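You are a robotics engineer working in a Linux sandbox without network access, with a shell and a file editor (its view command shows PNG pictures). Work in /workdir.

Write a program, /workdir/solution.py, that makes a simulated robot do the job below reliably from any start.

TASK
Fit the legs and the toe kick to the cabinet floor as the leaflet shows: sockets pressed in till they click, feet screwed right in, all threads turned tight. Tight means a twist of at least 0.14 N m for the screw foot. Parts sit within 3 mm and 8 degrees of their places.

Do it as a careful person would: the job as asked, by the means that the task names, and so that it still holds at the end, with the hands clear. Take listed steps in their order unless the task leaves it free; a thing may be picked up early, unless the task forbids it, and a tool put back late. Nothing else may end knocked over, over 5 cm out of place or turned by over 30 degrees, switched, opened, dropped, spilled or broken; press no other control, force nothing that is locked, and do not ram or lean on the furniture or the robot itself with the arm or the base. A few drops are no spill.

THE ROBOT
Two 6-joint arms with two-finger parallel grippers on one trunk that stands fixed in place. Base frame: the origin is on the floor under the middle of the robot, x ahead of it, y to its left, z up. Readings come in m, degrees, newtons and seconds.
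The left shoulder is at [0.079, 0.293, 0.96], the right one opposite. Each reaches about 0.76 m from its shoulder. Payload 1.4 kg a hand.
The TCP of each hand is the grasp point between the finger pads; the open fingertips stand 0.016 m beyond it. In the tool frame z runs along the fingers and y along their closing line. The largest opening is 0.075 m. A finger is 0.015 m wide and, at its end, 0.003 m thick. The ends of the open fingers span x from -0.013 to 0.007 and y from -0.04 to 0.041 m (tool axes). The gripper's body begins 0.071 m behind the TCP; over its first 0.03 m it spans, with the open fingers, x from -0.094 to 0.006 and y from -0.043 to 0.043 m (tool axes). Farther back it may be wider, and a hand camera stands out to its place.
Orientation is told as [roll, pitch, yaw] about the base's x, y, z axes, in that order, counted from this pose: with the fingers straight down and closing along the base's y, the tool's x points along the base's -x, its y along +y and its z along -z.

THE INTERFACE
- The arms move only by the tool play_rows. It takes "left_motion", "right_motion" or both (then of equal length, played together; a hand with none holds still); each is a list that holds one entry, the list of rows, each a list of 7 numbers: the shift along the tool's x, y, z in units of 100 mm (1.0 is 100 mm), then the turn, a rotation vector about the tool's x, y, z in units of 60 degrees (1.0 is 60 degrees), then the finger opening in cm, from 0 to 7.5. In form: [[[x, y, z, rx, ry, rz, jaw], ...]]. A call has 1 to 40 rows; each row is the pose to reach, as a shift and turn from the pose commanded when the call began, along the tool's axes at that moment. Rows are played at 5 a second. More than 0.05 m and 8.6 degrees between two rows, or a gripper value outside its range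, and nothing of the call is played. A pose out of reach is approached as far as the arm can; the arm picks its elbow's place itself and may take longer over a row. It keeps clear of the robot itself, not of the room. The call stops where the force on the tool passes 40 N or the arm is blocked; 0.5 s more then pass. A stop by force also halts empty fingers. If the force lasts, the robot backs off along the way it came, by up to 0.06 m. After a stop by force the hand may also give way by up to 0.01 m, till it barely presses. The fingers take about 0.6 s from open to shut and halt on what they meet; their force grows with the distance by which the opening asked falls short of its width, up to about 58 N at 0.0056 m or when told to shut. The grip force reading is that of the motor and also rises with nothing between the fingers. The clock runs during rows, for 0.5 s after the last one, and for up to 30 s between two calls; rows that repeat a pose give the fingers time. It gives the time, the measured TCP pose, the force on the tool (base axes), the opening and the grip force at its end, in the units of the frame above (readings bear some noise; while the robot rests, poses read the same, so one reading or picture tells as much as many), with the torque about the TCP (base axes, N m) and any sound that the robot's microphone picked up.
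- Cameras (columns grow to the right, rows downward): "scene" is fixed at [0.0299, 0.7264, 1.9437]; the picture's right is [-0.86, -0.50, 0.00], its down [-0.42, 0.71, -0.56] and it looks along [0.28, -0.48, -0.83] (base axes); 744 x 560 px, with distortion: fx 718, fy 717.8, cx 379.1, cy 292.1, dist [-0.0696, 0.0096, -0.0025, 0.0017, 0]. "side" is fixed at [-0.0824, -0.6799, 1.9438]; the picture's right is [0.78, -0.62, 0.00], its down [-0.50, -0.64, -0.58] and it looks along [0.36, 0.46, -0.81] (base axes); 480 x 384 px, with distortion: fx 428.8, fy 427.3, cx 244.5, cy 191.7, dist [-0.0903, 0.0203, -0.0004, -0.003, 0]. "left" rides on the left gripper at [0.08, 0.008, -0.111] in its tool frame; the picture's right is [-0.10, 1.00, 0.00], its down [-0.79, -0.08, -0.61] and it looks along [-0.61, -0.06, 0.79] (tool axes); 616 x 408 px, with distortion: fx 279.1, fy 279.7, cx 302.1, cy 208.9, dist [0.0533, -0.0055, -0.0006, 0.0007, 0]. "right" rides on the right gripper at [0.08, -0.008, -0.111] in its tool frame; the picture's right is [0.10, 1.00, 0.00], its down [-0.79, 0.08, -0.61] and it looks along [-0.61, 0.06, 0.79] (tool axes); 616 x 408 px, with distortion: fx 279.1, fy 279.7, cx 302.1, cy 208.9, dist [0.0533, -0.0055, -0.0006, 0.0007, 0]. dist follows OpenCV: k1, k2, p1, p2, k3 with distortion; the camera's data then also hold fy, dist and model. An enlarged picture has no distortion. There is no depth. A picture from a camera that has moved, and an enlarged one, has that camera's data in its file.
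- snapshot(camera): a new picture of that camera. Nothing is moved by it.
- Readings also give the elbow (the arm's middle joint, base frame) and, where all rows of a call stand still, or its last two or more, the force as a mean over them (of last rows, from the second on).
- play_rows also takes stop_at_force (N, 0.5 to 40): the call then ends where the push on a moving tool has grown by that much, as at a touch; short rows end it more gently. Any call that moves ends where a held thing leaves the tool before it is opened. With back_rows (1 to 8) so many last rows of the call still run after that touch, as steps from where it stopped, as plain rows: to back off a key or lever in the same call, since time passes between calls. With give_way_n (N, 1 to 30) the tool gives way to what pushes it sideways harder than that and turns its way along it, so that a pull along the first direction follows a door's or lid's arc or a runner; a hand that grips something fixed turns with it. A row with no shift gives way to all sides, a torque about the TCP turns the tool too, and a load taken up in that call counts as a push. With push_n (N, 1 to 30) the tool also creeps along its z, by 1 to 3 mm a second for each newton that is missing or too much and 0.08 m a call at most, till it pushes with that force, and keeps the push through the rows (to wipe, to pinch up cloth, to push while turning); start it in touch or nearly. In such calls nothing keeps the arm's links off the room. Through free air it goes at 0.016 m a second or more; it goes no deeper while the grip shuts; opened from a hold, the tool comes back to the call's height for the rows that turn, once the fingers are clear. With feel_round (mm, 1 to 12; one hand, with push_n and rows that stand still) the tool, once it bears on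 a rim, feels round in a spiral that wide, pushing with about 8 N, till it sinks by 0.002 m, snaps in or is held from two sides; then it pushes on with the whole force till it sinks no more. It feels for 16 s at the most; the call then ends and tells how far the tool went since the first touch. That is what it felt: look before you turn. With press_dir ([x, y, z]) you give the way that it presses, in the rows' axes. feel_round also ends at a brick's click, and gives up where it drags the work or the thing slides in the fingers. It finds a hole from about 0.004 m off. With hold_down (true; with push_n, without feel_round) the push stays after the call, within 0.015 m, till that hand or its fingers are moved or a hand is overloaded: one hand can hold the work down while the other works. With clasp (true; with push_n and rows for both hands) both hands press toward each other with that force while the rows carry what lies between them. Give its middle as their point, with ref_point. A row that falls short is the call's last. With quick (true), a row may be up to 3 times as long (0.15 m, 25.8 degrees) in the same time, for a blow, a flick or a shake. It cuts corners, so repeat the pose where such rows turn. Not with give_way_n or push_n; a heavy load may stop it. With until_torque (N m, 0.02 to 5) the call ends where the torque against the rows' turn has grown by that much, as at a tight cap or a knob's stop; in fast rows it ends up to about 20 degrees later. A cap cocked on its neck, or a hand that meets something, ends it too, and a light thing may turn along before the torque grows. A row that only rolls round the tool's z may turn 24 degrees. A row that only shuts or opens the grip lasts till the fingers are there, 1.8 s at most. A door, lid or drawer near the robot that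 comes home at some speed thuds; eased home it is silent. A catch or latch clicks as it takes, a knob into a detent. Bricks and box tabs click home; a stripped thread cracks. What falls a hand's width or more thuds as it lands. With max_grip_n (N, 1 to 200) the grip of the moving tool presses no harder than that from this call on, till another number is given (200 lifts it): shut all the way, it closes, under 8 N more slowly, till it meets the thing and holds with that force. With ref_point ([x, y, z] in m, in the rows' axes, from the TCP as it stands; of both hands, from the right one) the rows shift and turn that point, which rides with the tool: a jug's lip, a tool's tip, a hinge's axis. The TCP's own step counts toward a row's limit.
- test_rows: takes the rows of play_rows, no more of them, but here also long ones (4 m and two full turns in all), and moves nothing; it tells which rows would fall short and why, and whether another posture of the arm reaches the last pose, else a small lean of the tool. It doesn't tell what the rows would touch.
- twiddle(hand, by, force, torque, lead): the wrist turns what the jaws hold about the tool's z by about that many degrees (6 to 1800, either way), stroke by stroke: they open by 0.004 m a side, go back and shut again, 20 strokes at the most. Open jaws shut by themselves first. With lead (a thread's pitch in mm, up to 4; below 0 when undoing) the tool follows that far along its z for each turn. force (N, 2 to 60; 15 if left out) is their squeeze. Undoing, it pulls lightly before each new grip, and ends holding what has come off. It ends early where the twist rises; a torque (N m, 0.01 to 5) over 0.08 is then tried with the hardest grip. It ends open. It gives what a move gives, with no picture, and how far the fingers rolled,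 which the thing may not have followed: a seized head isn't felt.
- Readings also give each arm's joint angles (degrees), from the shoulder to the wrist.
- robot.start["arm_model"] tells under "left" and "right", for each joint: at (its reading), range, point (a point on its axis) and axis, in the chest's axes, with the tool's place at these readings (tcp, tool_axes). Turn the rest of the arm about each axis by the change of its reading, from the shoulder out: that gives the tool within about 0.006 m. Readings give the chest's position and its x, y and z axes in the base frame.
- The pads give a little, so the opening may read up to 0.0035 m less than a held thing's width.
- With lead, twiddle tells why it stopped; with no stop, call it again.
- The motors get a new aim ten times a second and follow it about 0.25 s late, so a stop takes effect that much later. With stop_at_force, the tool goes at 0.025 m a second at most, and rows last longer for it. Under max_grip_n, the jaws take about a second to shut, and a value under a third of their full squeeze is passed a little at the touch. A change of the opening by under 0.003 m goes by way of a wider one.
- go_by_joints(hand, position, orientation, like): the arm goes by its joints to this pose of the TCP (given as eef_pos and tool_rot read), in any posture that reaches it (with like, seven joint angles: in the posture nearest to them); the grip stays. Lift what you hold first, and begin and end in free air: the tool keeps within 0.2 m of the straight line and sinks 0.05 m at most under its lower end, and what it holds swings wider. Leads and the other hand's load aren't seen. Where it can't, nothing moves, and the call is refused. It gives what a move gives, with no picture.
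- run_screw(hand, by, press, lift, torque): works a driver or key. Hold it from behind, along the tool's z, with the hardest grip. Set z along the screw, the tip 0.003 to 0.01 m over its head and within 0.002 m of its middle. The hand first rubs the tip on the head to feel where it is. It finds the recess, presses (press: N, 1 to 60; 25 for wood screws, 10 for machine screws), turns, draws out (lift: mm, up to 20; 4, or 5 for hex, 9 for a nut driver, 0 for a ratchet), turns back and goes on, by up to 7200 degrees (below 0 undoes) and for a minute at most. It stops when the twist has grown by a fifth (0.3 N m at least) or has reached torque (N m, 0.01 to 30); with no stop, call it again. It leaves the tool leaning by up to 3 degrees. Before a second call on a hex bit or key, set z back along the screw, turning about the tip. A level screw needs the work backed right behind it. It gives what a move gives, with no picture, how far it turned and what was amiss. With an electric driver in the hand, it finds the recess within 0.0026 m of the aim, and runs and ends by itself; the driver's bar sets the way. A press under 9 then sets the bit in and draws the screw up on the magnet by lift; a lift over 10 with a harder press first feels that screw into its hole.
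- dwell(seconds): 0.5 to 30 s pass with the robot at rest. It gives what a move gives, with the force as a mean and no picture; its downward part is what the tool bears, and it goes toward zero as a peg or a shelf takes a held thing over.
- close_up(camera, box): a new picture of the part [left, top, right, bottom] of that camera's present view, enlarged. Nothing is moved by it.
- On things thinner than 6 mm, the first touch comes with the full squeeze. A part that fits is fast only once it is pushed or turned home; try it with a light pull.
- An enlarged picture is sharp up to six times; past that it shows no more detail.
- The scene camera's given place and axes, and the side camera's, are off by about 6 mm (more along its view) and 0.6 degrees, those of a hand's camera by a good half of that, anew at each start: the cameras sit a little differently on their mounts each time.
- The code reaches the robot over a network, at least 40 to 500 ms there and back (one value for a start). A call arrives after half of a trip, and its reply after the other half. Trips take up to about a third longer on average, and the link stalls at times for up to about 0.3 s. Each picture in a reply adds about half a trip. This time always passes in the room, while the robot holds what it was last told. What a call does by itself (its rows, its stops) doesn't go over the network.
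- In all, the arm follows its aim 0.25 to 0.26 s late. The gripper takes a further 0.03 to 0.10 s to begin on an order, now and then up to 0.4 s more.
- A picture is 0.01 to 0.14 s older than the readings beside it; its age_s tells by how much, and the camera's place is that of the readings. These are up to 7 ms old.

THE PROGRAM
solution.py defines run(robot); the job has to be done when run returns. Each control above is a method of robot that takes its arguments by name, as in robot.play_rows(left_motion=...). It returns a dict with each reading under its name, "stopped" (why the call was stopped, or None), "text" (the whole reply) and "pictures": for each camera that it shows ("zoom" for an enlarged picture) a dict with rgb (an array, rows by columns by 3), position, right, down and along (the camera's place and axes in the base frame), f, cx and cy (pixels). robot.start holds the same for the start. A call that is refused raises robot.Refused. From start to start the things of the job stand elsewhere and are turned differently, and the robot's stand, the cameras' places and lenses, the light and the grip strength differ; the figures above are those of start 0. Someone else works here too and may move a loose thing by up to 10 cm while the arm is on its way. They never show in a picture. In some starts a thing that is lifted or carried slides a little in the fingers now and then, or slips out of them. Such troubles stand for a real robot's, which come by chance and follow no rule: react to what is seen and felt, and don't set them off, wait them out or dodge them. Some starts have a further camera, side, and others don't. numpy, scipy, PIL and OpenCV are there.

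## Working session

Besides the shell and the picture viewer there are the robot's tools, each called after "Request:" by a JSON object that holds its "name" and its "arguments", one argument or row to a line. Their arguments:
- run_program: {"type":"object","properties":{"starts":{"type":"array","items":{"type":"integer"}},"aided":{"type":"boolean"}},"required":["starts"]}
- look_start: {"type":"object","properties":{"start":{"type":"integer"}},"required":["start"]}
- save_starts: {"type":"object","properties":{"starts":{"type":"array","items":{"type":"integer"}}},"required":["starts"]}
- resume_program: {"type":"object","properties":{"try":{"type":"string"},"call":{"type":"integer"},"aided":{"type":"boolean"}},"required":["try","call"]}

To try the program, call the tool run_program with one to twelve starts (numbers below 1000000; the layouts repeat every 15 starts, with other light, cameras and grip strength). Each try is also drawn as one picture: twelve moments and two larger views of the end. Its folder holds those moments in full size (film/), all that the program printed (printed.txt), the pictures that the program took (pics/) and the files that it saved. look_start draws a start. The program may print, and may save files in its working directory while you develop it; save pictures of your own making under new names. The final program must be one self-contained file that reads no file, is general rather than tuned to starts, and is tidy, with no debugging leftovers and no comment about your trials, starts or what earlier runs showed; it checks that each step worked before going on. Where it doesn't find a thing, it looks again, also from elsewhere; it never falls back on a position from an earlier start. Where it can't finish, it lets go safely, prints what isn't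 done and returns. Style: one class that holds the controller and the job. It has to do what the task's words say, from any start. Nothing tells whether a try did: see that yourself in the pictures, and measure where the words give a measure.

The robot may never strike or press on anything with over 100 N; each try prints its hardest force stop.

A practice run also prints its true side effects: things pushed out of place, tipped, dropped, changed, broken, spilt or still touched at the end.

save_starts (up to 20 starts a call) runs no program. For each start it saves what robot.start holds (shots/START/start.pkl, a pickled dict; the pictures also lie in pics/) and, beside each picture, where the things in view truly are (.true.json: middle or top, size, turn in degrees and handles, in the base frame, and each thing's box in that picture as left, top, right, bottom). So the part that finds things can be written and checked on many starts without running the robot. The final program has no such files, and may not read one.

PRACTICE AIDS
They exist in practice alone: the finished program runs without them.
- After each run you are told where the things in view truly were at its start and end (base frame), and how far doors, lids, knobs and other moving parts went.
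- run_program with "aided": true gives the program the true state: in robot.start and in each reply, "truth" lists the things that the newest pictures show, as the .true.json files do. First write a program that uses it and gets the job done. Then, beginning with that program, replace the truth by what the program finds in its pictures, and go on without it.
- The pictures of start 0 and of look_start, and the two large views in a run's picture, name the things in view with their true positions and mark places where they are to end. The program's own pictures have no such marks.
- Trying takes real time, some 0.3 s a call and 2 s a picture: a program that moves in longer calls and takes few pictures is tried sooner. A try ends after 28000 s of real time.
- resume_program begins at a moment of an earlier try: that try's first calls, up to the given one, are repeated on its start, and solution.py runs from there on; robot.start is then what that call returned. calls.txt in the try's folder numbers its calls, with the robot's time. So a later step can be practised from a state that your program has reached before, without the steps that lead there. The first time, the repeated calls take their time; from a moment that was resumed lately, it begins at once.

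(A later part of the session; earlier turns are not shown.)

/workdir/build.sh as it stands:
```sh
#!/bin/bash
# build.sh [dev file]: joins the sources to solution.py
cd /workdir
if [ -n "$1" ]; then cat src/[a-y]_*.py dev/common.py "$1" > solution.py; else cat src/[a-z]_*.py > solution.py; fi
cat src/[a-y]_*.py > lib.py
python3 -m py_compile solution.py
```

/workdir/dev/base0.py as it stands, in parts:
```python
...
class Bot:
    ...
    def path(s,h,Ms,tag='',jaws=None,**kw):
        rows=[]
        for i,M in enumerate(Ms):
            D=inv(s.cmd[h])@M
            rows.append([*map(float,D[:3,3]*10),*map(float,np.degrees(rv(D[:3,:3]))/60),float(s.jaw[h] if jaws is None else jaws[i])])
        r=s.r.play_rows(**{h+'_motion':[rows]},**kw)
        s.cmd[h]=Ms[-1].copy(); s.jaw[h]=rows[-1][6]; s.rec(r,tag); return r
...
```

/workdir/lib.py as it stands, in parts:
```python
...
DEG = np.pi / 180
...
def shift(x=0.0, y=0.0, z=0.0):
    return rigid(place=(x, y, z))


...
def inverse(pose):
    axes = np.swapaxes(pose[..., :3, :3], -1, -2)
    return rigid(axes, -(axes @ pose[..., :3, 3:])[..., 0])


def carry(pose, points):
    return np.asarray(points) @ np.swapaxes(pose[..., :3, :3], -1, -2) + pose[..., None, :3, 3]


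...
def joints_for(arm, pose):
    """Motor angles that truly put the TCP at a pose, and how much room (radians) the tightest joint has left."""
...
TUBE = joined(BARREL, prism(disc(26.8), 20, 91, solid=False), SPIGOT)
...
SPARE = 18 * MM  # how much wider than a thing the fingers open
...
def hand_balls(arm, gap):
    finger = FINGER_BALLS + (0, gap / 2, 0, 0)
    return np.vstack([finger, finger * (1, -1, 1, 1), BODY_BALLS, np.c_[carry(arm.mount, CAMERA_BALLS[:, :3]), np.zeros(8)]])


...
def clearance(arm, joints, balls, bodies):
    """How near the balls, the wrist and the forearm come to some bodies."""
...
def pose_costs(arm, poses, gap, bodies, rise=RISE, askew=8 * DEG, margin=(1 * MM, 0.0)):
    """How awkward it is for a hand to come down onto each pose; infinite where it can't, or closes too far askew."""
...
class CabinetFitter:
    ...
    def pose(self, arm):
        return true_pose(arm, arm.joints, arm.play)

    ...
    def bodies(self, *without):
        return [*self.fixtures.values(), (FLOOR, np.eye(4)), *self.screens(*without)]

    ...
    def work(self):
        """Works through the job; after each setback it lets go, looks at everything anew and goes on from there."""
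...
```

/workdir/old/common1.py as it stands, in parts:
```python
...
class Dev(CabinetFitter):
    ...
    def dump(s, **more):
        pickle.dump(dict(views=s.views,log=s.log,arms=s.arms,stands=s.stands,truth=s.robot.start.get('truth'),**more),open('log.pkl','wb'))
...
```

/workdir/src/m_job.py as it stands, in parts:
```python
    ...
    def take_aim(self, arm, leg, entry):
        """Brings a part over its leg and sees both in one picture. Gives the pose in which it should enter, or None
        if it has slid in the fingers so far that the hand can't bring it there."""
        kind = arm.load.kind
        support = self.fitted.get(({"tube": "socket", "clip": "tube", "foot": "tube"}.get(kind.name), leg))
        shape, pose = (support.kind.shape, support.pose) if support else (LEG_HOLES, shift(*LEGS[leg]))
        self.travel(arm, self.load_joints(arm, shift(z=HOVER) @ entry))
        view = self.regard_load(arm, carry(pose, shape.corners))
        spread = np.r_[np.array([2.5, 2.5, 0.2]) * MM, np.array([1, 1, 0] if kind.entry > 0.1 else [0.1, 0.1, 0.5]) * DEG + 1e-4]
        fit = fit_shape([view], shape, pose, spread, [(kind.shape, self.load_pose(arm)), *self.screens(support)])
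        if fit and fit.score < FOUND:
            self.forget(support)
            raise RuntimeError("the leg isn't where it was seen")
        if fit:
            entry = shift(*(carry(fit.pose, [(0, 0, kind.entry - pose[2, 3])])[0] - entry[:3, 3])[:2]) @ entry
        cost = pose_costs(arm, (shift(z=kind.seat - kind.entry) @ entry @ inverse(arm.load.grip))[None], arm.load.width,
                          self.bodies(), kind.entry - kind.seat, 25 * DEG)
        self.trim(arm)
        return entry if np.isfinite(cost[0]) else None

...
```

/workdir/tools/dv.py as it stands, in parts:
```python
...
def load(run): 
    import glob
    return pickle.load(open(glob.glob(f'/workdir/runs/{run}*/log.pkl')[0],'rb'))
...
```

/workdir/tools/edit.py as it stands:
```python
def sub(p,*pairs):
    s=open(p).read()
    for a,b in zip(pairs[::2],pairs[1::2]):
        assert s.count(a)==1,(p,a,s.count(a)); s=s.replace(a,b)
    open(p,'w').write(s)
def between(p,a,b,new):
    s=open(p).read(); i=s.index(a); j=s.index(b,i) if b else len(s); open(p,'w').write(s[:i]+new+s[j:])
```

View /workdir/runs/029_start135/film.png

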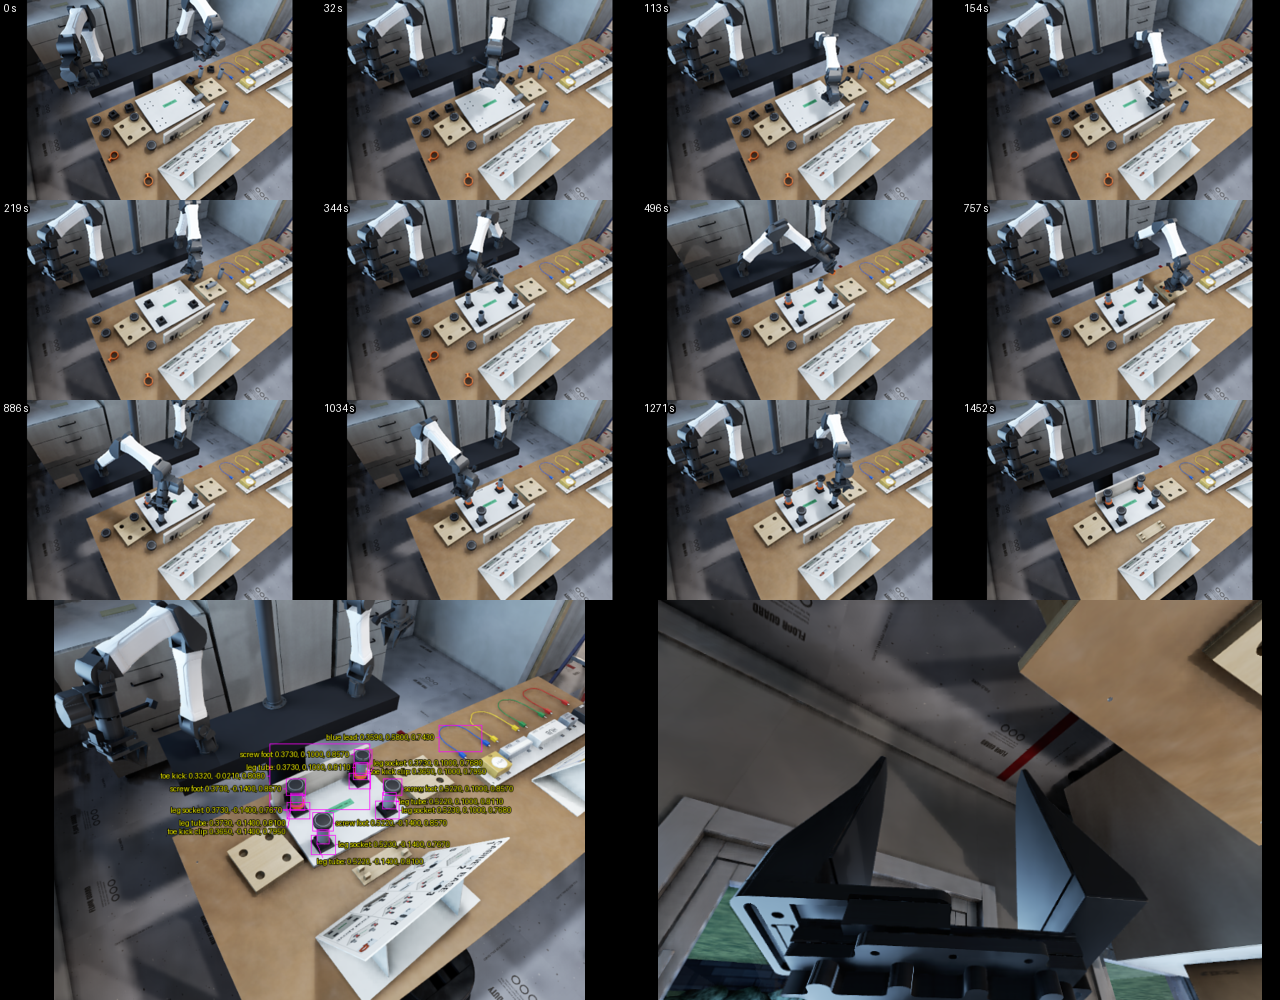

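```bash
cd /workdir; ls runs/029_start139/pics | head -8; ls runs/029_start139/pics | wc -l; python3 - <<'EOF'
import re
for s in (135,139,143):
    L=[l.split() for l in open(f'/workdir/runs/029_start{s}/calls.txt')]
    print(s,'go_by_joints at',[(l[0],l[1]) for l in L if l[3]=='go_by_joints'])
EOF
```

```text
000_left.json
000_left.png
000_right.json
000_right.png
000_scene.json
000_scene.png
000_side.json
000_side.png
346
135 go_by_joints at [('2', '4.8'), ('4', '8.2'), ('8', '9.8'), ('9', '10.6'), ('48', '66.4'), ('49', '67.2'), ('288', '446.8'), ('290', '451.6')]
139 go_by_joints at [('2', '5.6'), ('4', '9.6'), ('8', '11.5'), ('9', '12.4'), ('48', '73.8'), ('49', '74.8'), ('303', '498.8'), ('305', '503.9'), ('372', '606.1'), ('374', '611.5')]
143 go_by_joints at [('2', '4.2'), ('4', '7.7'), ('8', '9.1'), ('9', '9.8'), ('48', '65.7'), ('49', '66.5'), ('67', '110.4'), ('68', '111.2'), ('280', '410.6'), ('282', '415.5'), ('366', '561.7'), ('368', '568.6')]
```

```bash
cd /workdir; cat > /tmp/sheet.py <<'EOF'
import sys,glob,os,cv2,numpy as np
run,a,b=sys.argv[1],int(sys.argv[2]),int(sys.argv[3]); cols=int(sys.argv[4]) if len(sys.argv)>4 else 4
fs=sorted(f for f in glob.glob(f'/workdir/runs/{run}/pics/*.png') if a<=int(os.path.basename(f).split('_')[0])<=b)
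fs=sorted(fs,key=lambda f:int(os.path.basename(f).split('_')[0]))
w=1280//cols; ims=[]
for f in fs:
    im=cv2.resize(cv2.imread(f),(w,w*2//3),interpolation=cv2.INTER_AREA); cv2.putText(im,os.path.basename(f)[:-4],(3,14),0,0.5,(0,255,0),1); ims.append(im)
while len(ims)%cols: ims.append(ims[0]*0)
cv2.imwrite('/tmp/a.png',np.vstack([np.hstack(ims[i:i+cols]) for i in range(0,len(ims),cols)])); print(len(fs))
EOF
ls runs/029_start139/pics/*.png | xargs -n1 basename | sort -n | tr '\n' ' ' | cut -c1-2600; awk '$1>=340 && $1<=385 && $4!="play_rows"' runs/029_start139/calls.txt | tr '\n' ';'
```

```text
000_left.png 000_right.png 000_scene.png 000_side.png 006_scene.png 007_zoom.png 008_zoom.png 011_zoom.png 012_zoom.png 013_zoom.png 015_zoom.png 018_left.png 020_left.png 023_left.png 025_left.png 028_left.png 030_left.png 033_left.png 036_zoom.png 037_zoom.png 039_right.png 042_right.png 044_right.png 047_right.png 049_right.png 052_right.png 054_right.png 057_zoom.png 058_zoom.png 061_zoom.png 062_zoom.png 063_zoom.png 064_zoom.png 065_zoom.png 066_zoom.png 067_zoom.png 068_zoom.png 072_right.png 073_zoom.png 074_zoom.png 077_zoom.png 086_zoom.png 088_zoom.png 102_zoom.png 108_zoom.png 111_zoom.png 122_zoom.png 130_zoom.png 132_zoom.png 145_zoom.png 151_zoom.png 154_zoom.png 166_zoom.png 174_zoom.png 176_zoom.png 184_zoom.png 186_zoom.png 195_zoom.png 197_zoom.png 204_zoom.png 207_zoom.png 214_zoom.png 216_zoom.png 224_zoom.png 226_zoom.png 235_zoom.png 237_zoom.png 245_zoom.png 248_zoom.png 256_zoom.png 258_zoom.png 266_zoom.png 269_zoom.png 277_zoom.png 279_zoom.png 282_zoom.png 286_zoom.png 293_zoom.png 295_zoom.png 304_zoom.png 306_zoom.png 314_zoom.png 319_zoom.png 321_zoom.png 322_zoom.png 324_zoom.png 344_zoom.png 346_zoom.png 347_zoom.png 348_zoom.png 349_zoom.png 350_zoom.png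 351_zoom.png 352_zoom.png 353_zoom.png 354_zoom.png 357_zoom.png 358_zoom.png 359_right.png 366_zoom.png 367_zoom.png 368_zoom.png 369_zoom.png 371_zoom.png 372_zoom.png 373_zoom.png 374_zoom.png 384_zoom.png 385_zoom.png 387_zoom.png 395_zoom.png 397_zoom.png 406_zoom.png 410_zoom.png 417_zoom.png 418_zoom.png 419_zoom.png 420_zoom.png 421_zoom.png 422_zoom.png 423_zoom.png 424_zoom.png 425_zoom.png 427_zoom.png 429_zoom.png 437_zoom.png 439_zoom.png 447_zoom.png 449_zoom.png 496_zoom.png 509_zoom.png 511_zoom.png 520_zoom.png 522_zoom.png 530_zoom.png 533_zoom.png 590_zoom.png 603_zoom.png 606_zoom.png 614_zoom.png 616_zoom.png 625_zoom.png 627_zoom.png 662_zoom.png 677_zoom.png 680_zoom.png 687_zoom.png 689_zoom.png 697_zoom.png 700_zoom.png 735_zoom.png 750_zoom.png 752_zoom.png 753_zoom.png 754_zoom.png 755_zoom.png 756_zoom.png 757_zoom.png 758_zoom.png 759_zoom.png 761_zoom.png 762_zoom.png 763_left.png 770_zoom.png 771_zoom.png 779_zoom.png 780_zoom.png 786_zoom.png 787_zoom.png 788_zoom.png 789_zoom.png 790_zoom.png 791_zoom.png 
343 567.0 s close_up;344 567.3 s close_up;346 573.6 s close_up;354 583.0 s close_up;356 588.2 s close_up;364 597.6 s close_up;368 601.9 s close_up;372 606.1 s go_by_joints;374 611.5 s go_by_joints;375 611.7 s close_up;376 612.0 s close_up;377 612.4 s close_up;378 612.7 s close_up;379 613.0 s close_up;380 613.3 s close_up;381 613.6 s close_up;382 613.9 s close_up;383 631.5 s close_up;384 631.8 s close_up;
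```

```bash
cd /workdir; python3 /tmp/sheet.py 029_start139 384 429 5
```

```text
18
```

View /tmp/a.png

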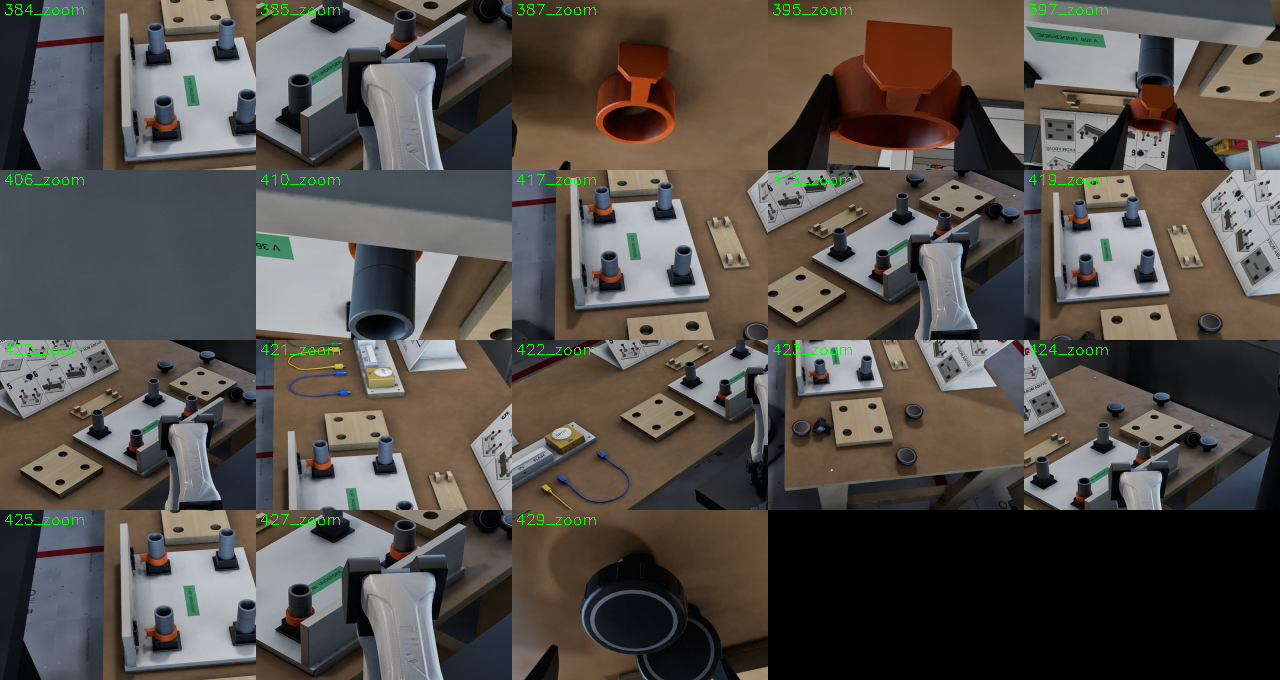

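```bash
cd /workdir; awk '$4!="play_rows"{printf "%s(%d) ", $1,$2}' runs/029_start135/calls.txt | cut -c600-2200; echo; python3 /tmp/sheet.py 029_start135 395 720 7
```

```text
 248(386) 254(393) 256(398) 264(407) 268(411) 270(414) 271(414) 273(424) 288(446) 290(451) 291(451) 292(451) 293(452) 294(452) 295(452) 296(452) 297(452) 298(452) 299(470) 300(470) 302(476) 308(483) 310(489) 313(491) 316(496) 323(504) 326(514) 333(522) 335(525) 338(528) 341(531) 348(540) 350(542) 358(551) 360(554) 363(557) 366(561) 373(569) 375(572) 381(579) 383(581) 386(584) 389(588) 396(596) 398(599) 404(606) 406(609) 409(611) 412(615) 419(623) 421(626) 427(633) 429(636) 432(638) 435(642) 442(650) 444(652) 451(660) 453(663) 456(665) 459(669) 466(677) 468(680) 474(687) 476(690) 479(693) 482(697) 489(705) 491(707) 498(715) 500(718) 503(720) 506(725) 513(733) 515(735) 522(743) 524(746) 527(749) 530(753) 537(761) 539(764) 546(771) 548(774) 551(777) 554(781) 561(789) 563(791) 569(798) 571(801) 574(803) 577(807) 584(816) 586(819) 593(827) 595(830) 603(839) 607(843) 609(847) 610(847) 612(852) 618(859) 620(863) 630(875) 632(876) 676(961) 689(976) 691(981) 697(988) 699(991) 707(1000) 709(1001) 743(1073) 758(1090) 760(1096) 766(1103) 768(1108) 778(1119) 781(1129) 815(1201) 824(1216) 835(1228) 838(1238) 844(1245) 846(1250) 854(1258) 857(1269) 896(1351) 909(1365) 911(1371) 912(1371) 914(1378) 915(1379) 916(1379) 923(1387) 924(1387) 926(1395) 927(1395) 935(1410) 936(1410) 937(1411) 938(1411) 939(1412) 940(1412) 941(1413) 942(1413) 943(1413) 944(1413) 946(1420) 947(1420) 948(1421) 953(1427) 954(1427) 962(1438) 963(1439) 968(1449) 969(1449) 970(1450) 971(1451) 972(1451) 973(1451) 

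71
```

View /tmp/a.png

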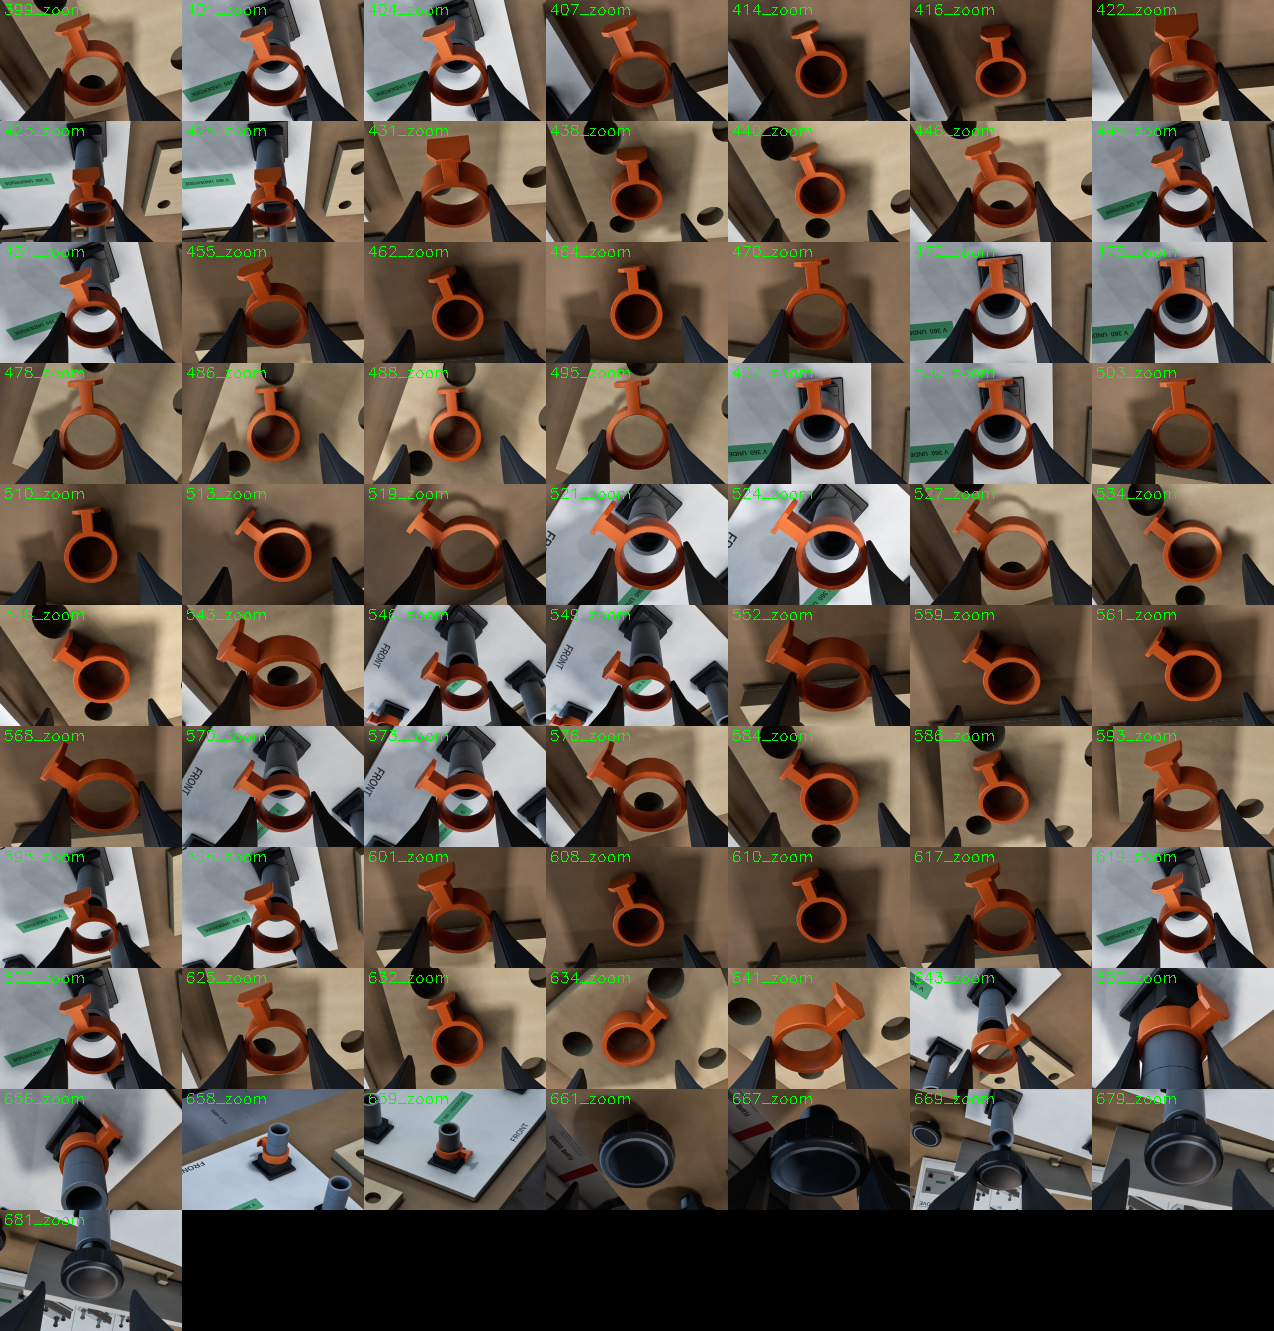

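```bash
cd /workdir; python3 - <<'EOF'
import sys; sys.path.insert(0,'tools')
from edit import *
sub('src/m_job.py', '''        if fit:
            entry = shift(*(carry(fit.pose, [(0, 0, kind.entry - pose[2, 3])])[0] - entry[:3, 3])[:2]) @ entry
        cost = pose_costs(arm, (shift(z=kind.seat - kind.entry) @ entry @ inverse(arm.load.grip))[None], arm.load.width,
                          self.bodies(), kind.entry - kind.seat, 25 * DEG)
''', '''        hand = shift(*(pose - entry)[:2, 3], kind.seat - kind.entry) @ entry @ inverse(arm.load.grip)
        cost = pose_costs(arm, hand[None], arm.load.width + SPARE / 3, self.bodies(), kind.entry - kind.seat, 25 * DEG)
        if fit:
            entry = shift(*(carry(fit.pose, [(0, 0, kind.entry - pose[2, 3])])[0] - entry[:3, 3])[:2]) @ entry
''')
EOF
cat > dev/e_aim.py <<'EOF'
class Aim(Dev):
    def take_aim(s, arm, leg, entry):
        kind = arm.load.kind; got = super().take_aim(arm, leg, entry)
        if got is not None and kind.name == 'clip':
            hand = shift(z=kind.seat - kind.entry) @ got @ inverse(arm.load.grip)
            old = pose_costs(arm, hand[None], arm.load.width, s.bodies(), kind.entry - kind.seat, 25 * DEG)
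            tube = s.fitted['tube', leg]
            near = clearance(arm, joints_for(arm, hand[None])[0], hand_balls(arm, arm.load.width), [(TUBE, tube.pose)])
            print(arm.name, 'leg', leg, 'old check', old, 'finger to stored tube mm', near * 1000, 'seen - stored', (got - tube.pose)[:2, 3] * 1000, 'grip y', arm.load.grip[1, 3] * 1000, 'width', arm.load.width * 1000)
        elif got is None: print(arm.name, kind.name, 'refused')
        return got
    def still_to_do(s):
        return [step for step in super().still_to_do() if any(n in step for n in ('socket', 'tube', 'clip'))]
def run(robot):
    pickle.dump(robot.start, open('start.pkl', 'wb')); Aim(robot).work()
EOF
./build.sh dev/e_aim.py
```

```text
(no output)
```

Request:
{"name": "run_program", "arguments": {
  "starts": [135],
  "aided": true
}}

```text
start 135: the program ran to its end; ended at 508 s after 331 calls; force stops 0; side effects: none; picture: runs/030_start135/film.png
truly, at the start (base frame, m): leg tube middle [0.417, 0.432, 0.785], turned -178.0 degrees; leg tube middle [0.335, 0.312, 0.785], turned 158.0 degrees; leg tube middle [0.5, 0.156, 0.775], turned 9.0 degrees; leg tube middle [0.65, 0.239, 0.785], turned -56.0 degrees; toe kick clip middle [0.569, -0.467, 0.749], turned 17.0 degrees; toe kick clip middle [0.766, -0.366, 0.749], turned -111.0 degrees; toe kick middle [0.638, -0.019, 0.796], turned -87.0 degrees; leg socket middle [0.329, -0.257, 0.758], turned -100.0 degrees; screw foot middle [0.422, -0.265, 0.767], turned -83.0 degrees; leg socket middle [0.335, 0.223, 0.758], turned -62.0 degrees; screw foot middle [0.629, -0.268, 0.761], turned -59.0 degrees; leg socket middle [0.327, -0.362, 0.758], turned -79.0 degrees; screw foot middle [0.433, -0.447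, 0.761], turned -29.0 degrees; leg socket middle [0.32, 0.435, 0.758], turned 139.0 degrees; screw foot middle [0.322, -0.464, 0.761], turned 142.0 degrees; holder block middle [0.475, 0.29, 0.752], turned -90.0 degrees
truly, at the end (base frame, m): leg tube middle [0.373, -0.14, 0.811], turned 90.0 degrees; leg tube middle [0.523, 0.1, 0.811], turned -179.0 degrees; leg tube middle [0.372, 0.1, 0.811], turned -180.0 degrees; leg tube middle [0.523, -0.14, 0.811], turned -92.0 degrees; toe kick clip middle [0.365, -0.14, 0.795], turned -90.0 degrees; toe kick clip middle [0.364, 0.1, 0.795], turned -90.0 degrees; toe kick middle [0.638, -0.019, 0.796], turned -87.0 degrees; leg socket middle [0.523, -0.14, 0.768], turned -90.0 degrees; screw foot middle [0.422, -0.265, 0.767], turned -83.0 degrees; leg socket middle [0.373, 0.1, 0.768], turned 0.0 degrees; screw foot middle [0.629, -0.268, 0.761], turned -59.0 degrees; leg socket middle [0.373, -0.14, 0.768], turned -90.0 degrees; screw foot middle [0.433, -0.447, 0.761], turned -29.0 degrees; leg socket middle [0.523, 0.1, 0.768], turned 90.0 degrees; screw foot middle [0.322, -0.464, 0.761], turned 142.0 degrees; blue lead middle [0.359, 0.58, 0.743]
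right leg 3 old check [7.65] finger to stored tube mm [3.27] seen - stored [1.04 0.26] grip y 0.0382854002964339 width 40.599999999999994
right leg 2 old check [12.56] finger to stored tube mm [1.79] seen - stored [4.72 4.99] grip y 0.267860535006631 width 40.599999999999994
The legs and the toe kick are fitted.
```

```bash
cd /workdir; python3 - <<'EOF'
import glob,re,collections
for run in ('022','023','025'):
    for f in sorted(glob.glob(f'runs/{run}_start*/log.txt')):
        ev=[]
        for l in open(f):
            if 'regard_load<take_aim' in l and (not ev or ev[-1][0]!='A' or ev[-1][2]!=l.split()[0]): ev.append(('A',l.split()[4],l.split()[0]))
            elif '  tap tap' in l: ev.append(('t',0,0))
            elif 'regard_load<set_down' in l and ev[-1:] and ev[-1][0]!='D': ev.append(('D',0,0))
        s=''.join(e[0] for e in ev)
        refused=[ev[m.start()][1] for m in re.finditer(r'A(?=[AD])',s)]
        print(f.split('/')[1][4:], 'downs',s.count('D'),'taps',s.count('t'),'refused',dict(collections.Counter(refused)), 'long', [len(x) for x in re.findall('t{6,}',s)], end=' | ')
    print()
EOF
```

```text
start60 downs 2 taps 39 refused {'SOCKET': 1, 'CLIP': 1} long [15] | start63 downs 2 taps 22 refused {} long [] | start66 downs 3 taps 54 refused {} long [15, 15] | start67 downs 1 taps 40 refused {} long [14] | start70 downs 0 taps 33 refused {} long [15] | start73 downs 2 taps 21 refused {} long [] | start74 downs 0 taps 1 refused {} long [] | start79 downs 2 taps 19 refused {'CLIP': 2} long [] | start83 downs 4 taps 22 refused {} long [] | start84 downs 0 taps 45 refused {} long [15, 6] | start86 downs 1 taps 21 refused {} long [] | start87 downs 3 taps 37 refused {'CLIP': 2} long [15] | 
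start100 downs 0 taps 18 refused {} long [] | start101 downs 3 taps 35 refused {'CLIP': 2, 'FOOT': 1} long [15, 7] | start102 downs 2 taps 25 refused {} long [7] | start103 downs 2 taps 27 refused {} long [7] | start104 downs 3 taps 77 refused {} long [15, 15, 15, 15] | start105 downs 1 taps 23 refused {} long [] | start106 downs 3 taps 130 refused {} long [15, 15, 15, 15, 15, 15, 15] | start107 downs 3 taps 105 refused {'TUBE': 1} long [15, 15, 15, 15, 15, 6] | start109 downs 2 taps 51 refused {'CLIP': 2} long [15, 15] | start112 downs 1 taps 26 refused {} long [] | start113 downs 4 taps 27 refused {} long [10] | start114 downs 1 taps 48 refused {'FOOT': 1} long [15, 15] | 
start100003 downs 3 taps 19 refused {} long [] | start10004 downs 0 taps 31 refused {'CLIP': 1} long [9] | start1001 downs 1 taps 20 refused {} long [] | start123456 downs 1 taps 54 refused {} long [15, 15] | start124 downs 1 taps 21 refused {} long [] | start20011 downs 1 taps 24 refused {'SOCKET': 1} long [] | start2003 downs 2 taps 21 refused {} long [] | start5007 downs 3 taps 21 refused {'CLIP': 2} long [] | start77777 downs 0 taps 20 refused {} long [] | start888888 downs 2 taps 19 refused {} long [] | start950002 downs 2 taps 53 refused {} long [15, 15] | start999999 downs 1 taps 70 refused {} long [6, 8, 10, 15, 15] | 
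```

```bash
cd /workdir; for s in 123456 950002 999999; do echo == $s; python3 - $s <<'EOF'
import sys,re
L=open(f'/workdir/runs/025_start{sys.argv[1]}/log.txt').read().splitlines()
cur=[];out=[]
for l in L:
    if 'take_aim' in l and '  fit' in l: cur.append(re.sub(r'\s+',' ',l)[:150])
    elif ' GRASP' in l: g=re.sub(r'\s+',' ',l)[:90]
    elif '  tap tap' in l: cur.append(re.sub(r'\s+',' ',l.split('tap tap')[1]))
    elif 'RESULT feel_in' in l:
        taps=[c for c in cur if c.startswith(' [')]
        if len(taps)>=6 or (out and out[-1]): print(g); print('\n'.join(c for c in cur if not c.startswith(' ['))); print('   ',''.join(taps).replace('[ ','[').replace(' ]',']'), l.split()[-1])
        out.append(l.split()[-1]=='False'); cur=[]
EOF
done
```

```text
== 123456
#254 463.3 GRASP right clip [ 280. -384. 13.] pitch 35 joints [-3. 70. 49. 28. 13. 22.]
#263 479.6 fit55 regard_load<take_aim CLIP v[66] moved [ 0.3 -0.2 0.2 0. 0.1 -0.1] at [-73.6 117.8 143. -0.2 -0.1 -0.7] score 0.84 n 54
#263 479.6 fit56 take_aim<deliver TUBE v[66] moved [-2.4 1.7 0.1 -0.5 -0.7 0. ] at [-77.5 122.6 24.6 -0.5 -0.7 -0.3] score 0.84 n 94
     [-0.3 -0.3 0.6] [-1.3 0.5 -1.3] [-0.6 -0.3 -1.9] [0.8 -0.5 -0.5] [0.5 -1.4 -2.1] [0.6 -1.5 -1.5] [-2.1 -0.6 -1.5] [-1.7 -0.6 -0.6] [0.5 -1.2 -0.2] [0.9 -1.6 -1.1] [0.7 -1.8 -1.] [-0.4 -0.8 -0.6] [1.2 -0.6 -0.9] [1.8 0.1 -1.8] [0.5 -1.5 -1.6] False
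#254 463.3 GRASP right clip [ 280. -384. 13.] pitch 35 joints [-3. 70. 49. 28. 13. 22.]
#296 527.0 fit57 regard_load<take_aim CLIP v[67] moved [ 0.3 -0.4 0.2 -1. -1. 0. ] at [-76.5 120.9 140.9 -1.2 -1.2 0.1] score 0.83 n 52
#296 527.0 fit58 take_aim<deliver TUBE v[67] moved [-1.9 2.2 0.1 -0.5 -0.4 0. ] at [-77. 123.1 24.6 -0.4 -0.4 -0.3] score 0.83 n 94
     [-1.2 -0.6 0.1] [-2. -0.2 -1.3] [-0.6 -5.5 -18.4] True
#550 1010.2 GRASP left foot [264. -23. 32.] pitch 45 joints [-26. 73. 43. 16. 3. 6.]
#559 1023.5 fit116 regard_load<take_aim FOOT v[99] moved [ 1.3 -1.4 -0.2 -0.5 -0.3 0. ] at [ -73.9 -119.4 141.2 -0.4 -0.1 -29.3] score 0.81 n 76
#559 1023.5 fit117 take_aim<deliver TUBE v[99] moved [ 2.5 1.4 0. -0.3 0.2 0. ] at [ -73.5 -120.7 24.5 -0.4 -0.1 -94.8] score 0.87 n 90
     [-1.5 -1.2 -1.3] [1.9 1.1 -0.4] [0.9 1.2 -0.7] [-2.2 2.2 -1.4] [-0.9 -0.3 -1.2] [-2.3 -0.3 -0.8] [-2.1 -0.6 -1.] [-0.7 -0. -1.] [-0.4 1.3 -0.8] [-1. 1.1 -0.4] [-0.8 0. -0.9] [-0.1 -0.8 -0.7] [-1.6 0.4 -1.2] [-1.4 1. -0.9] [-1. 0.3 -1.] False
#550 1010.2 GRASP left foot [264. -23. 32.] pitch 45 joints [-26. 73. 43. 16. 3. 6.]
#592 1069.7 fit118 regard_load<take_aim FOOT v[100] moved [-0.9 -0. -0. 0.4 0.4 -0.1] at [ -76.9 -116.9 134.6 1. 1.3 -30. ] score 0.84 n 75
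#592 1069.7 fit119 take_aim<deliver TUBE v[100] moved [ 1.3 0.1 0. 0.3 0.2 -0. ] at [ -74.7 -122. 24.5 0.1 0.4 -94.8] score 0.88 n 86
     [-2.1 -1.3 -0.4] [0.2 1.7 -1.3] [-0.5 1.4 -1.2] [-0.4 1. -1.3] [-0. 0.2 -5.1] True
== 950002
#313 518.3 GRASP right clip [ 336. -349. 13.] pitch 50 joints [-66. 77. 38. 37. -43. -54.]
#321 534.2 fit57 regard_load<take_aim CLIP v[80] moved [ 0.1 -0.2 -0.1 0.2 0.1 0.1] at [ -75.1 -121.3 141.3 0.5 0.4 0.1] score 0.73 n 65
#321 534.2 fit58 take_aim<deliver TUBE v[80] moved [ 0.1 -2.2 0.2 0.1 -0.2 0. ] at [ -74.4 -121.9 24.7 -0.1 -0.2 89.9] score 0.94 n 90
     [1.4 1.6 -0.8] [0.3 0.4 -1.2] [0. 1.1 -0.9] [1.5 0.9 -1.1] [0.1 1.2 -1.2] [0.4 2. -1.2] [-0.5 0.6 -1.] [1. 0.7 -0.9] [-0.3 1.2 -1.] [0. 0.5 -0.9] [0.4 0.6 -1.] [-0.2 2.1 -1.2] [0.1 0.2 -0.7] [0.2 1.2 -0.9] [-0.4 2.2 -1.1] False
#313 518.3 GRASP right clip [ 336. -349. 13.] pitch 50 joints [-66. 77. 38. 37. -43. -54.]
#354 579.2 fit59 regard_load<take_aim CLIP v[81] moved [ 0.1 -0. -0. 0.2 -0. 0.1] at [ -75.6 -121.3 139.4 0.4 0. -0.1] score 0.74 n 64
#354 579.2 fit60 take_aim<deliver TUBE v[81] moved [ 0.1 -2.2 0.1 0. 0.2 0. ] at [ -74.4 -121.9 24.6 0.2 0.2 89.9] score 0.94 n 89
     [1.3 1.7 -1.1] [-0.1 0.9 -0.5] [-0.3 -0.2 -1.1] [-0.2 0.4 -1.] [-0. -0.5 -0.9] [-0.4 2. -1.2] [-0. 1.3 -1.] [0.6 0.7 -1.3] [0.2 -0.2 -1.] [1.7 1.7 -1.7] [-0.4 1.1 -1.] [0.1 0.1 -1.2] [1.1 0.9 -1.] [0.1 1. -1.] [-0.9 0.9 -1.2] False
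#397 645.2 GRASP right clip [ 14. 238. 35.] pitch 16 joints [14. 63. 51. 49. -1. -8.]
#405 656.4 fit65 regard_load<take_aim CLIP v[86] moved [ 0.2 0. -0.1 0.2 -0.2 -0.2] at [ -75.8 -119.6 140.4 0.3 0.3 0.3] score 0.84 n 104
#405 656.4 fit66 take_aim<deliver TUBE v[86] moved [ 0.2 -1.2 0. -0.2 0.2 -0. ] at [ -74.2 -120.9 24.5 -0. 0.3 89.9] score 0.95 n 28
     [-4.3 -2.6 -8.1] True
== 999999
#121 193.5 GRASP left socket [-37. 464. 24.] pitch 0 joints [ 12. 39. 100. 39. 1. 33.]
#130 207.1 fit16 regard_load<take_aim SOCKET v[44] moved [ 0.5 -0.2 -0.2 -0.1 -0.4 0.2] at [-27.1 92.6 125.4 -21.2 -5.8 89.1] score 0.69 n 130
#130 207.1 fit17 regard_load<take_aim SOCKET v[44] moved [ 0.5 -0.2 -0.2 -0.1 -0.3 0.3] at [-27.1 92.7 125.3 -21.1 -5.8 89.2] score 0.69 n 130
#130 207.1 fit18 take_aim<deliver LEG_HOLES v[44] moved [ 1.6 2.6 0. -0. -0. 0.1] at [-73.4 122.6 0. -0. -0. 0.1] score 0.90 n 21
     [9.2 -2.4 -2.3] [5.3 0.1 -0.9] [0.4 1.2 -1.1] [2.7 0.5 -0.9] [2.4 1.4 -1.] [3.3 0.5 -3.] True
#455 735.7 GRASP right foot [ 48. -449. 36.] pitch 35 joints [-25. 41. 102. 4. 4. 3.]
#463 748.0 fit91 regard_load<take_aim FOOT v[121] moved [ 1.3 0.6 -0.2 0.2 -0.7 0. ] at [ 72.8 117. 134.6 -0.2 0.1 59.9] score 0.67 n 91
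#463 748.0 fit92 regard_load<take_aim FOOT v[121] moved [ 3.5 2.1 -1. 1. -1.6 -0.5] at [ 75. 118.6 133.7 0.1 -1.2 59.5] score 0.71 n 92
#463 748.0 fit93 take_aim<deliver TUBE v[121] moved [-0.5 -0.3 -0. -0.5 0.4 -0. ] at [ 75.7 121.7 24.5 -0.5 0.4 -0.5] score 0.86 n 91
     [1.1 0. -1.6] [-2. 3. -0.5] [-0.7 0.6 -1.4] [-1.1 -0.7 -1.4] [-0.3 -0.3 -0.5] [-0.8 -0.6 -0.4] [0.4 0. -0.5] [1.2 0.2 -5.4] True
#548 903.1 GRASP right foot [ 190. -308. 33.] pitch 30 joints [-8. 67. 51. 35. -3. -8.]
#556 915.5 fit106 regard_load<take_aim FOOT v[128] moved [ 0.5 0.4 -0.3 0.2 -0.1 -0. ] at [-75.8 119.3 139.4 0.2 -0. 45. ] score 0.73 n 100
#556 915.5 fit107 take_aim<deliver TUBE v[128] moved [-1. -0.5 -0.1 -0.3 0.6 -0. ] at [-74.7 119.8 24.4 0.2 0.8 90.1] score 0.82 n 87
     [-0.5 -0.8 -1.2] [-2.3 0.3 -1.4] [-1.4 -0.2 -0.9] [0.5 -1.9 -0.7] [0. -1.5 -1.] [-1. -3.2 -1.3] [-2. -1. -1.4] [-2.4 -0.6 -1.5] [-2.7 -0.9 -0.7] [-1.4 1.6 -6.1] True
#666 1103.3 GRASP right foot [ 248. -399. 35.] pitch 45 joints [-14. 73. 43. 21. 2. 0.]
#675 1115.0 fit123 regard_load<take_aim FOOT v[146] moved [ 5. 1.2 -0.7 0.7 -1.5 -0. ] at [ -72.7 -121.8 137.6 0.1 -0.9 30. ] score 0.73 n 84
#675 1115.0 fit124 take_aim<deliver TUBE v[146] moved [ 1.3 -0.8 0. -0.6 0.2 0. ] at [ -73.4 -119.3 24.5 -0.6 -0.3 -90.3] score 0.88 n 88
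     [1.6 0.7 -0.6] [0.6 1.6 -0.9] [0.2 1.7 -0.9] [0.3 1.6 -1.1] [1.3 2.1 -0.6] [1.8 0.1 -0.7] [-0. -1. -0.9] [-1.2 -1.1 -1.2] [-0.3 0.3 -0.9] [2.6 0.7 -0.9] [0.6 -0.3 -0.8] [3.8 1.1 -0.9] [-1. 0.6 -0.9] [2.3 1.2 -0.8] [-0.7 0.3 -1.] False
#666 1103.3 GRASP right foot [ 248. -399. 35.] pitch 45 joints [-14. 73. 43. 21. 2. 0.]
#708 1158.4 fit125 regard_load<take_aim FOOT v[147] moved [ 0.5 0.2 -0.2 -0.1 0.5 0. ] at [ -79.2 -120.3 135.2 0.1 1.5 30.1] score 0.72 n 83
#708 1158.4 fit126 take_aim<deliver TUBE v[147] moved [ 0.8 -1.6 -0. -0.4 0.3 0. ] at [ -73.9 -120.1 24.5 -0.6 -0.1 -90.3] score 0.87 n 86
     [1.9 -0.3 -0.3] [-2.1 0. -1.3] [2.6 0.8 -0.7] [0.4 2. -1.] [0.6 -0.1 -1.] [-0.5 -0.9 -1.3] [0.4 0.2 -1.] [0.9 0.4 -0.9] [3.4 1.5 -1.3] [2.9 1.2 -0.9] [0.7 0.5 -1.1] [1.7 1. -1.1] [2.4 0.6 -1.] [0.4 -0.2 -1.] [0.1 0.5 -1.1] False
#751 1217.7 GRASP right foot [ 34. -288. 56.] pitch 0 joints [-8. 55. 65. 63. 1. 8.]
#759 1227.5 fit131 regard_load<take_aim FOOT v[152] moved [ 0.2 0. -0.2 0.1 -0.3 0. ] at [ -73.7 -121.4 142.1 0.1 -0.6 44.7] score 0.84 n 124
#759 1227.5 fit132 take_aim<deliver TUBE v[152] moved [ 0.5 -1.5 0. -0.5 0.2 0. ] at [ -74.2 -120.1 24.5 -0.5 -0.2 -90.3] score 0.85 n 43
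     [-0.2 0.6 -2.2] [0.8 1.1 -5.1] True
```

```bash
cd /workdir; ./build.sh; export OMP_NUM_THREADS=1 OPENBLAS_NUM_THREADS=1; (timeout 400 python3 tools/mock.py 11,4,13,0,1,3,12 own > /tmp/m1.txt 2>&1 &) ; timeout 400 python3 tools/mock.py 8,9,6,2,5,10,14,7 own > /tmp/m2.txt 2>&1; sleep 5; cat /tmp/m1.txt /tmp/m2.txt | cut -c1-44 | paste - - ; grep -o "HIT [a-z_]* -[0-9]*\|LIMIT [a-z_]*\|SELF [a-z_]*" /tmp/m1.txt /tmp/m2.txt | sort | uniq -c | head; cp solution.py old/solution_031.py; cp -r src old/src_031; tail -2 solution.py
```

```text
The legs and the toe kick are fitted.	== 11 sim 1047 cpu 31 calls 400 pics 100 Lso
The legs and the toe kick are fitted.	== 4 sim 1133 cpu 31 calls 449 pics 107 Rsoc
The legs and the toe kick are fitted.	== 13 sim 1096 cpu 41 calls 425 pics 108 Ltu
The legs and the toe kick are fitted.	== 0 sim 1114 cpu 33 calls 427 pics 107 Ltub
The legs and the toe kick are fitted.	== 1 sim 1023 cpu 25 calls 386 pics 96 Lsock
The legs and the toe kick are fitted.	== 3 sim 1148 cpu 52 calls 432 pics 111 Rsoc
The legs and the toe kick are fitted.	== 12 sim 1107 cpu 23 calls 450 pics 107 Rso
The legs and the toe kick are fitted.	== 8 sim 1188 cpu 52 calls 462 pics 118 Lsoc
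The legs and the toe kick are fitted.	== 9 sim 1137 cpu 33 calls 440 pics 110 Rsoc
The legs and the toe kick are fitted.	== 6 sim 1070 cpu 37 calls 400 pics 100 Rsoc
The legs and the toe kick are fitted.	== 2 sim 1048 cpu 23 calls 397 pics 96 Lsock
The legs and the toe kick are fitted.	== 5 sim 1013 cpu 24 calls 387 pics 96 Rsock
The legs and the toe kick are fitted.	== 10 sim 1051 cpu 28 calls 400 pics 100 Rso
The legs and the toe kick are fitted.	== 14 sim 1067 cpu 22 calls 415 pics 100 Rso
The legs and the toe kick are fitted.	== 7 sim 1040 cpu 31 calls 415 pics 105 Rsoc
      1 /tmp/m2.txt:HIT  -10
      2 /tmp/m2.txt:HIT  -8
def run(robot):
    CabinetFitter(robot).work()
```

```bash
grep -o "== [0-9]* \|.\{70\}HIT  -[0-9]*.\{50\}" /tmp/m2.txt
```

```text
== 8 
== 9 
== 6 
== 2 
== 5 
== 10 
== 14 
== 7 
 Rsocket(-114,-280)p20 leg3 p20 DRAG [16. 80.  0.] Rsocket(75,120)p10 HIT  -8 HIT  -10 HIT  -8 Rtube(254,-118)p20 leg1 p20 Rtub
```

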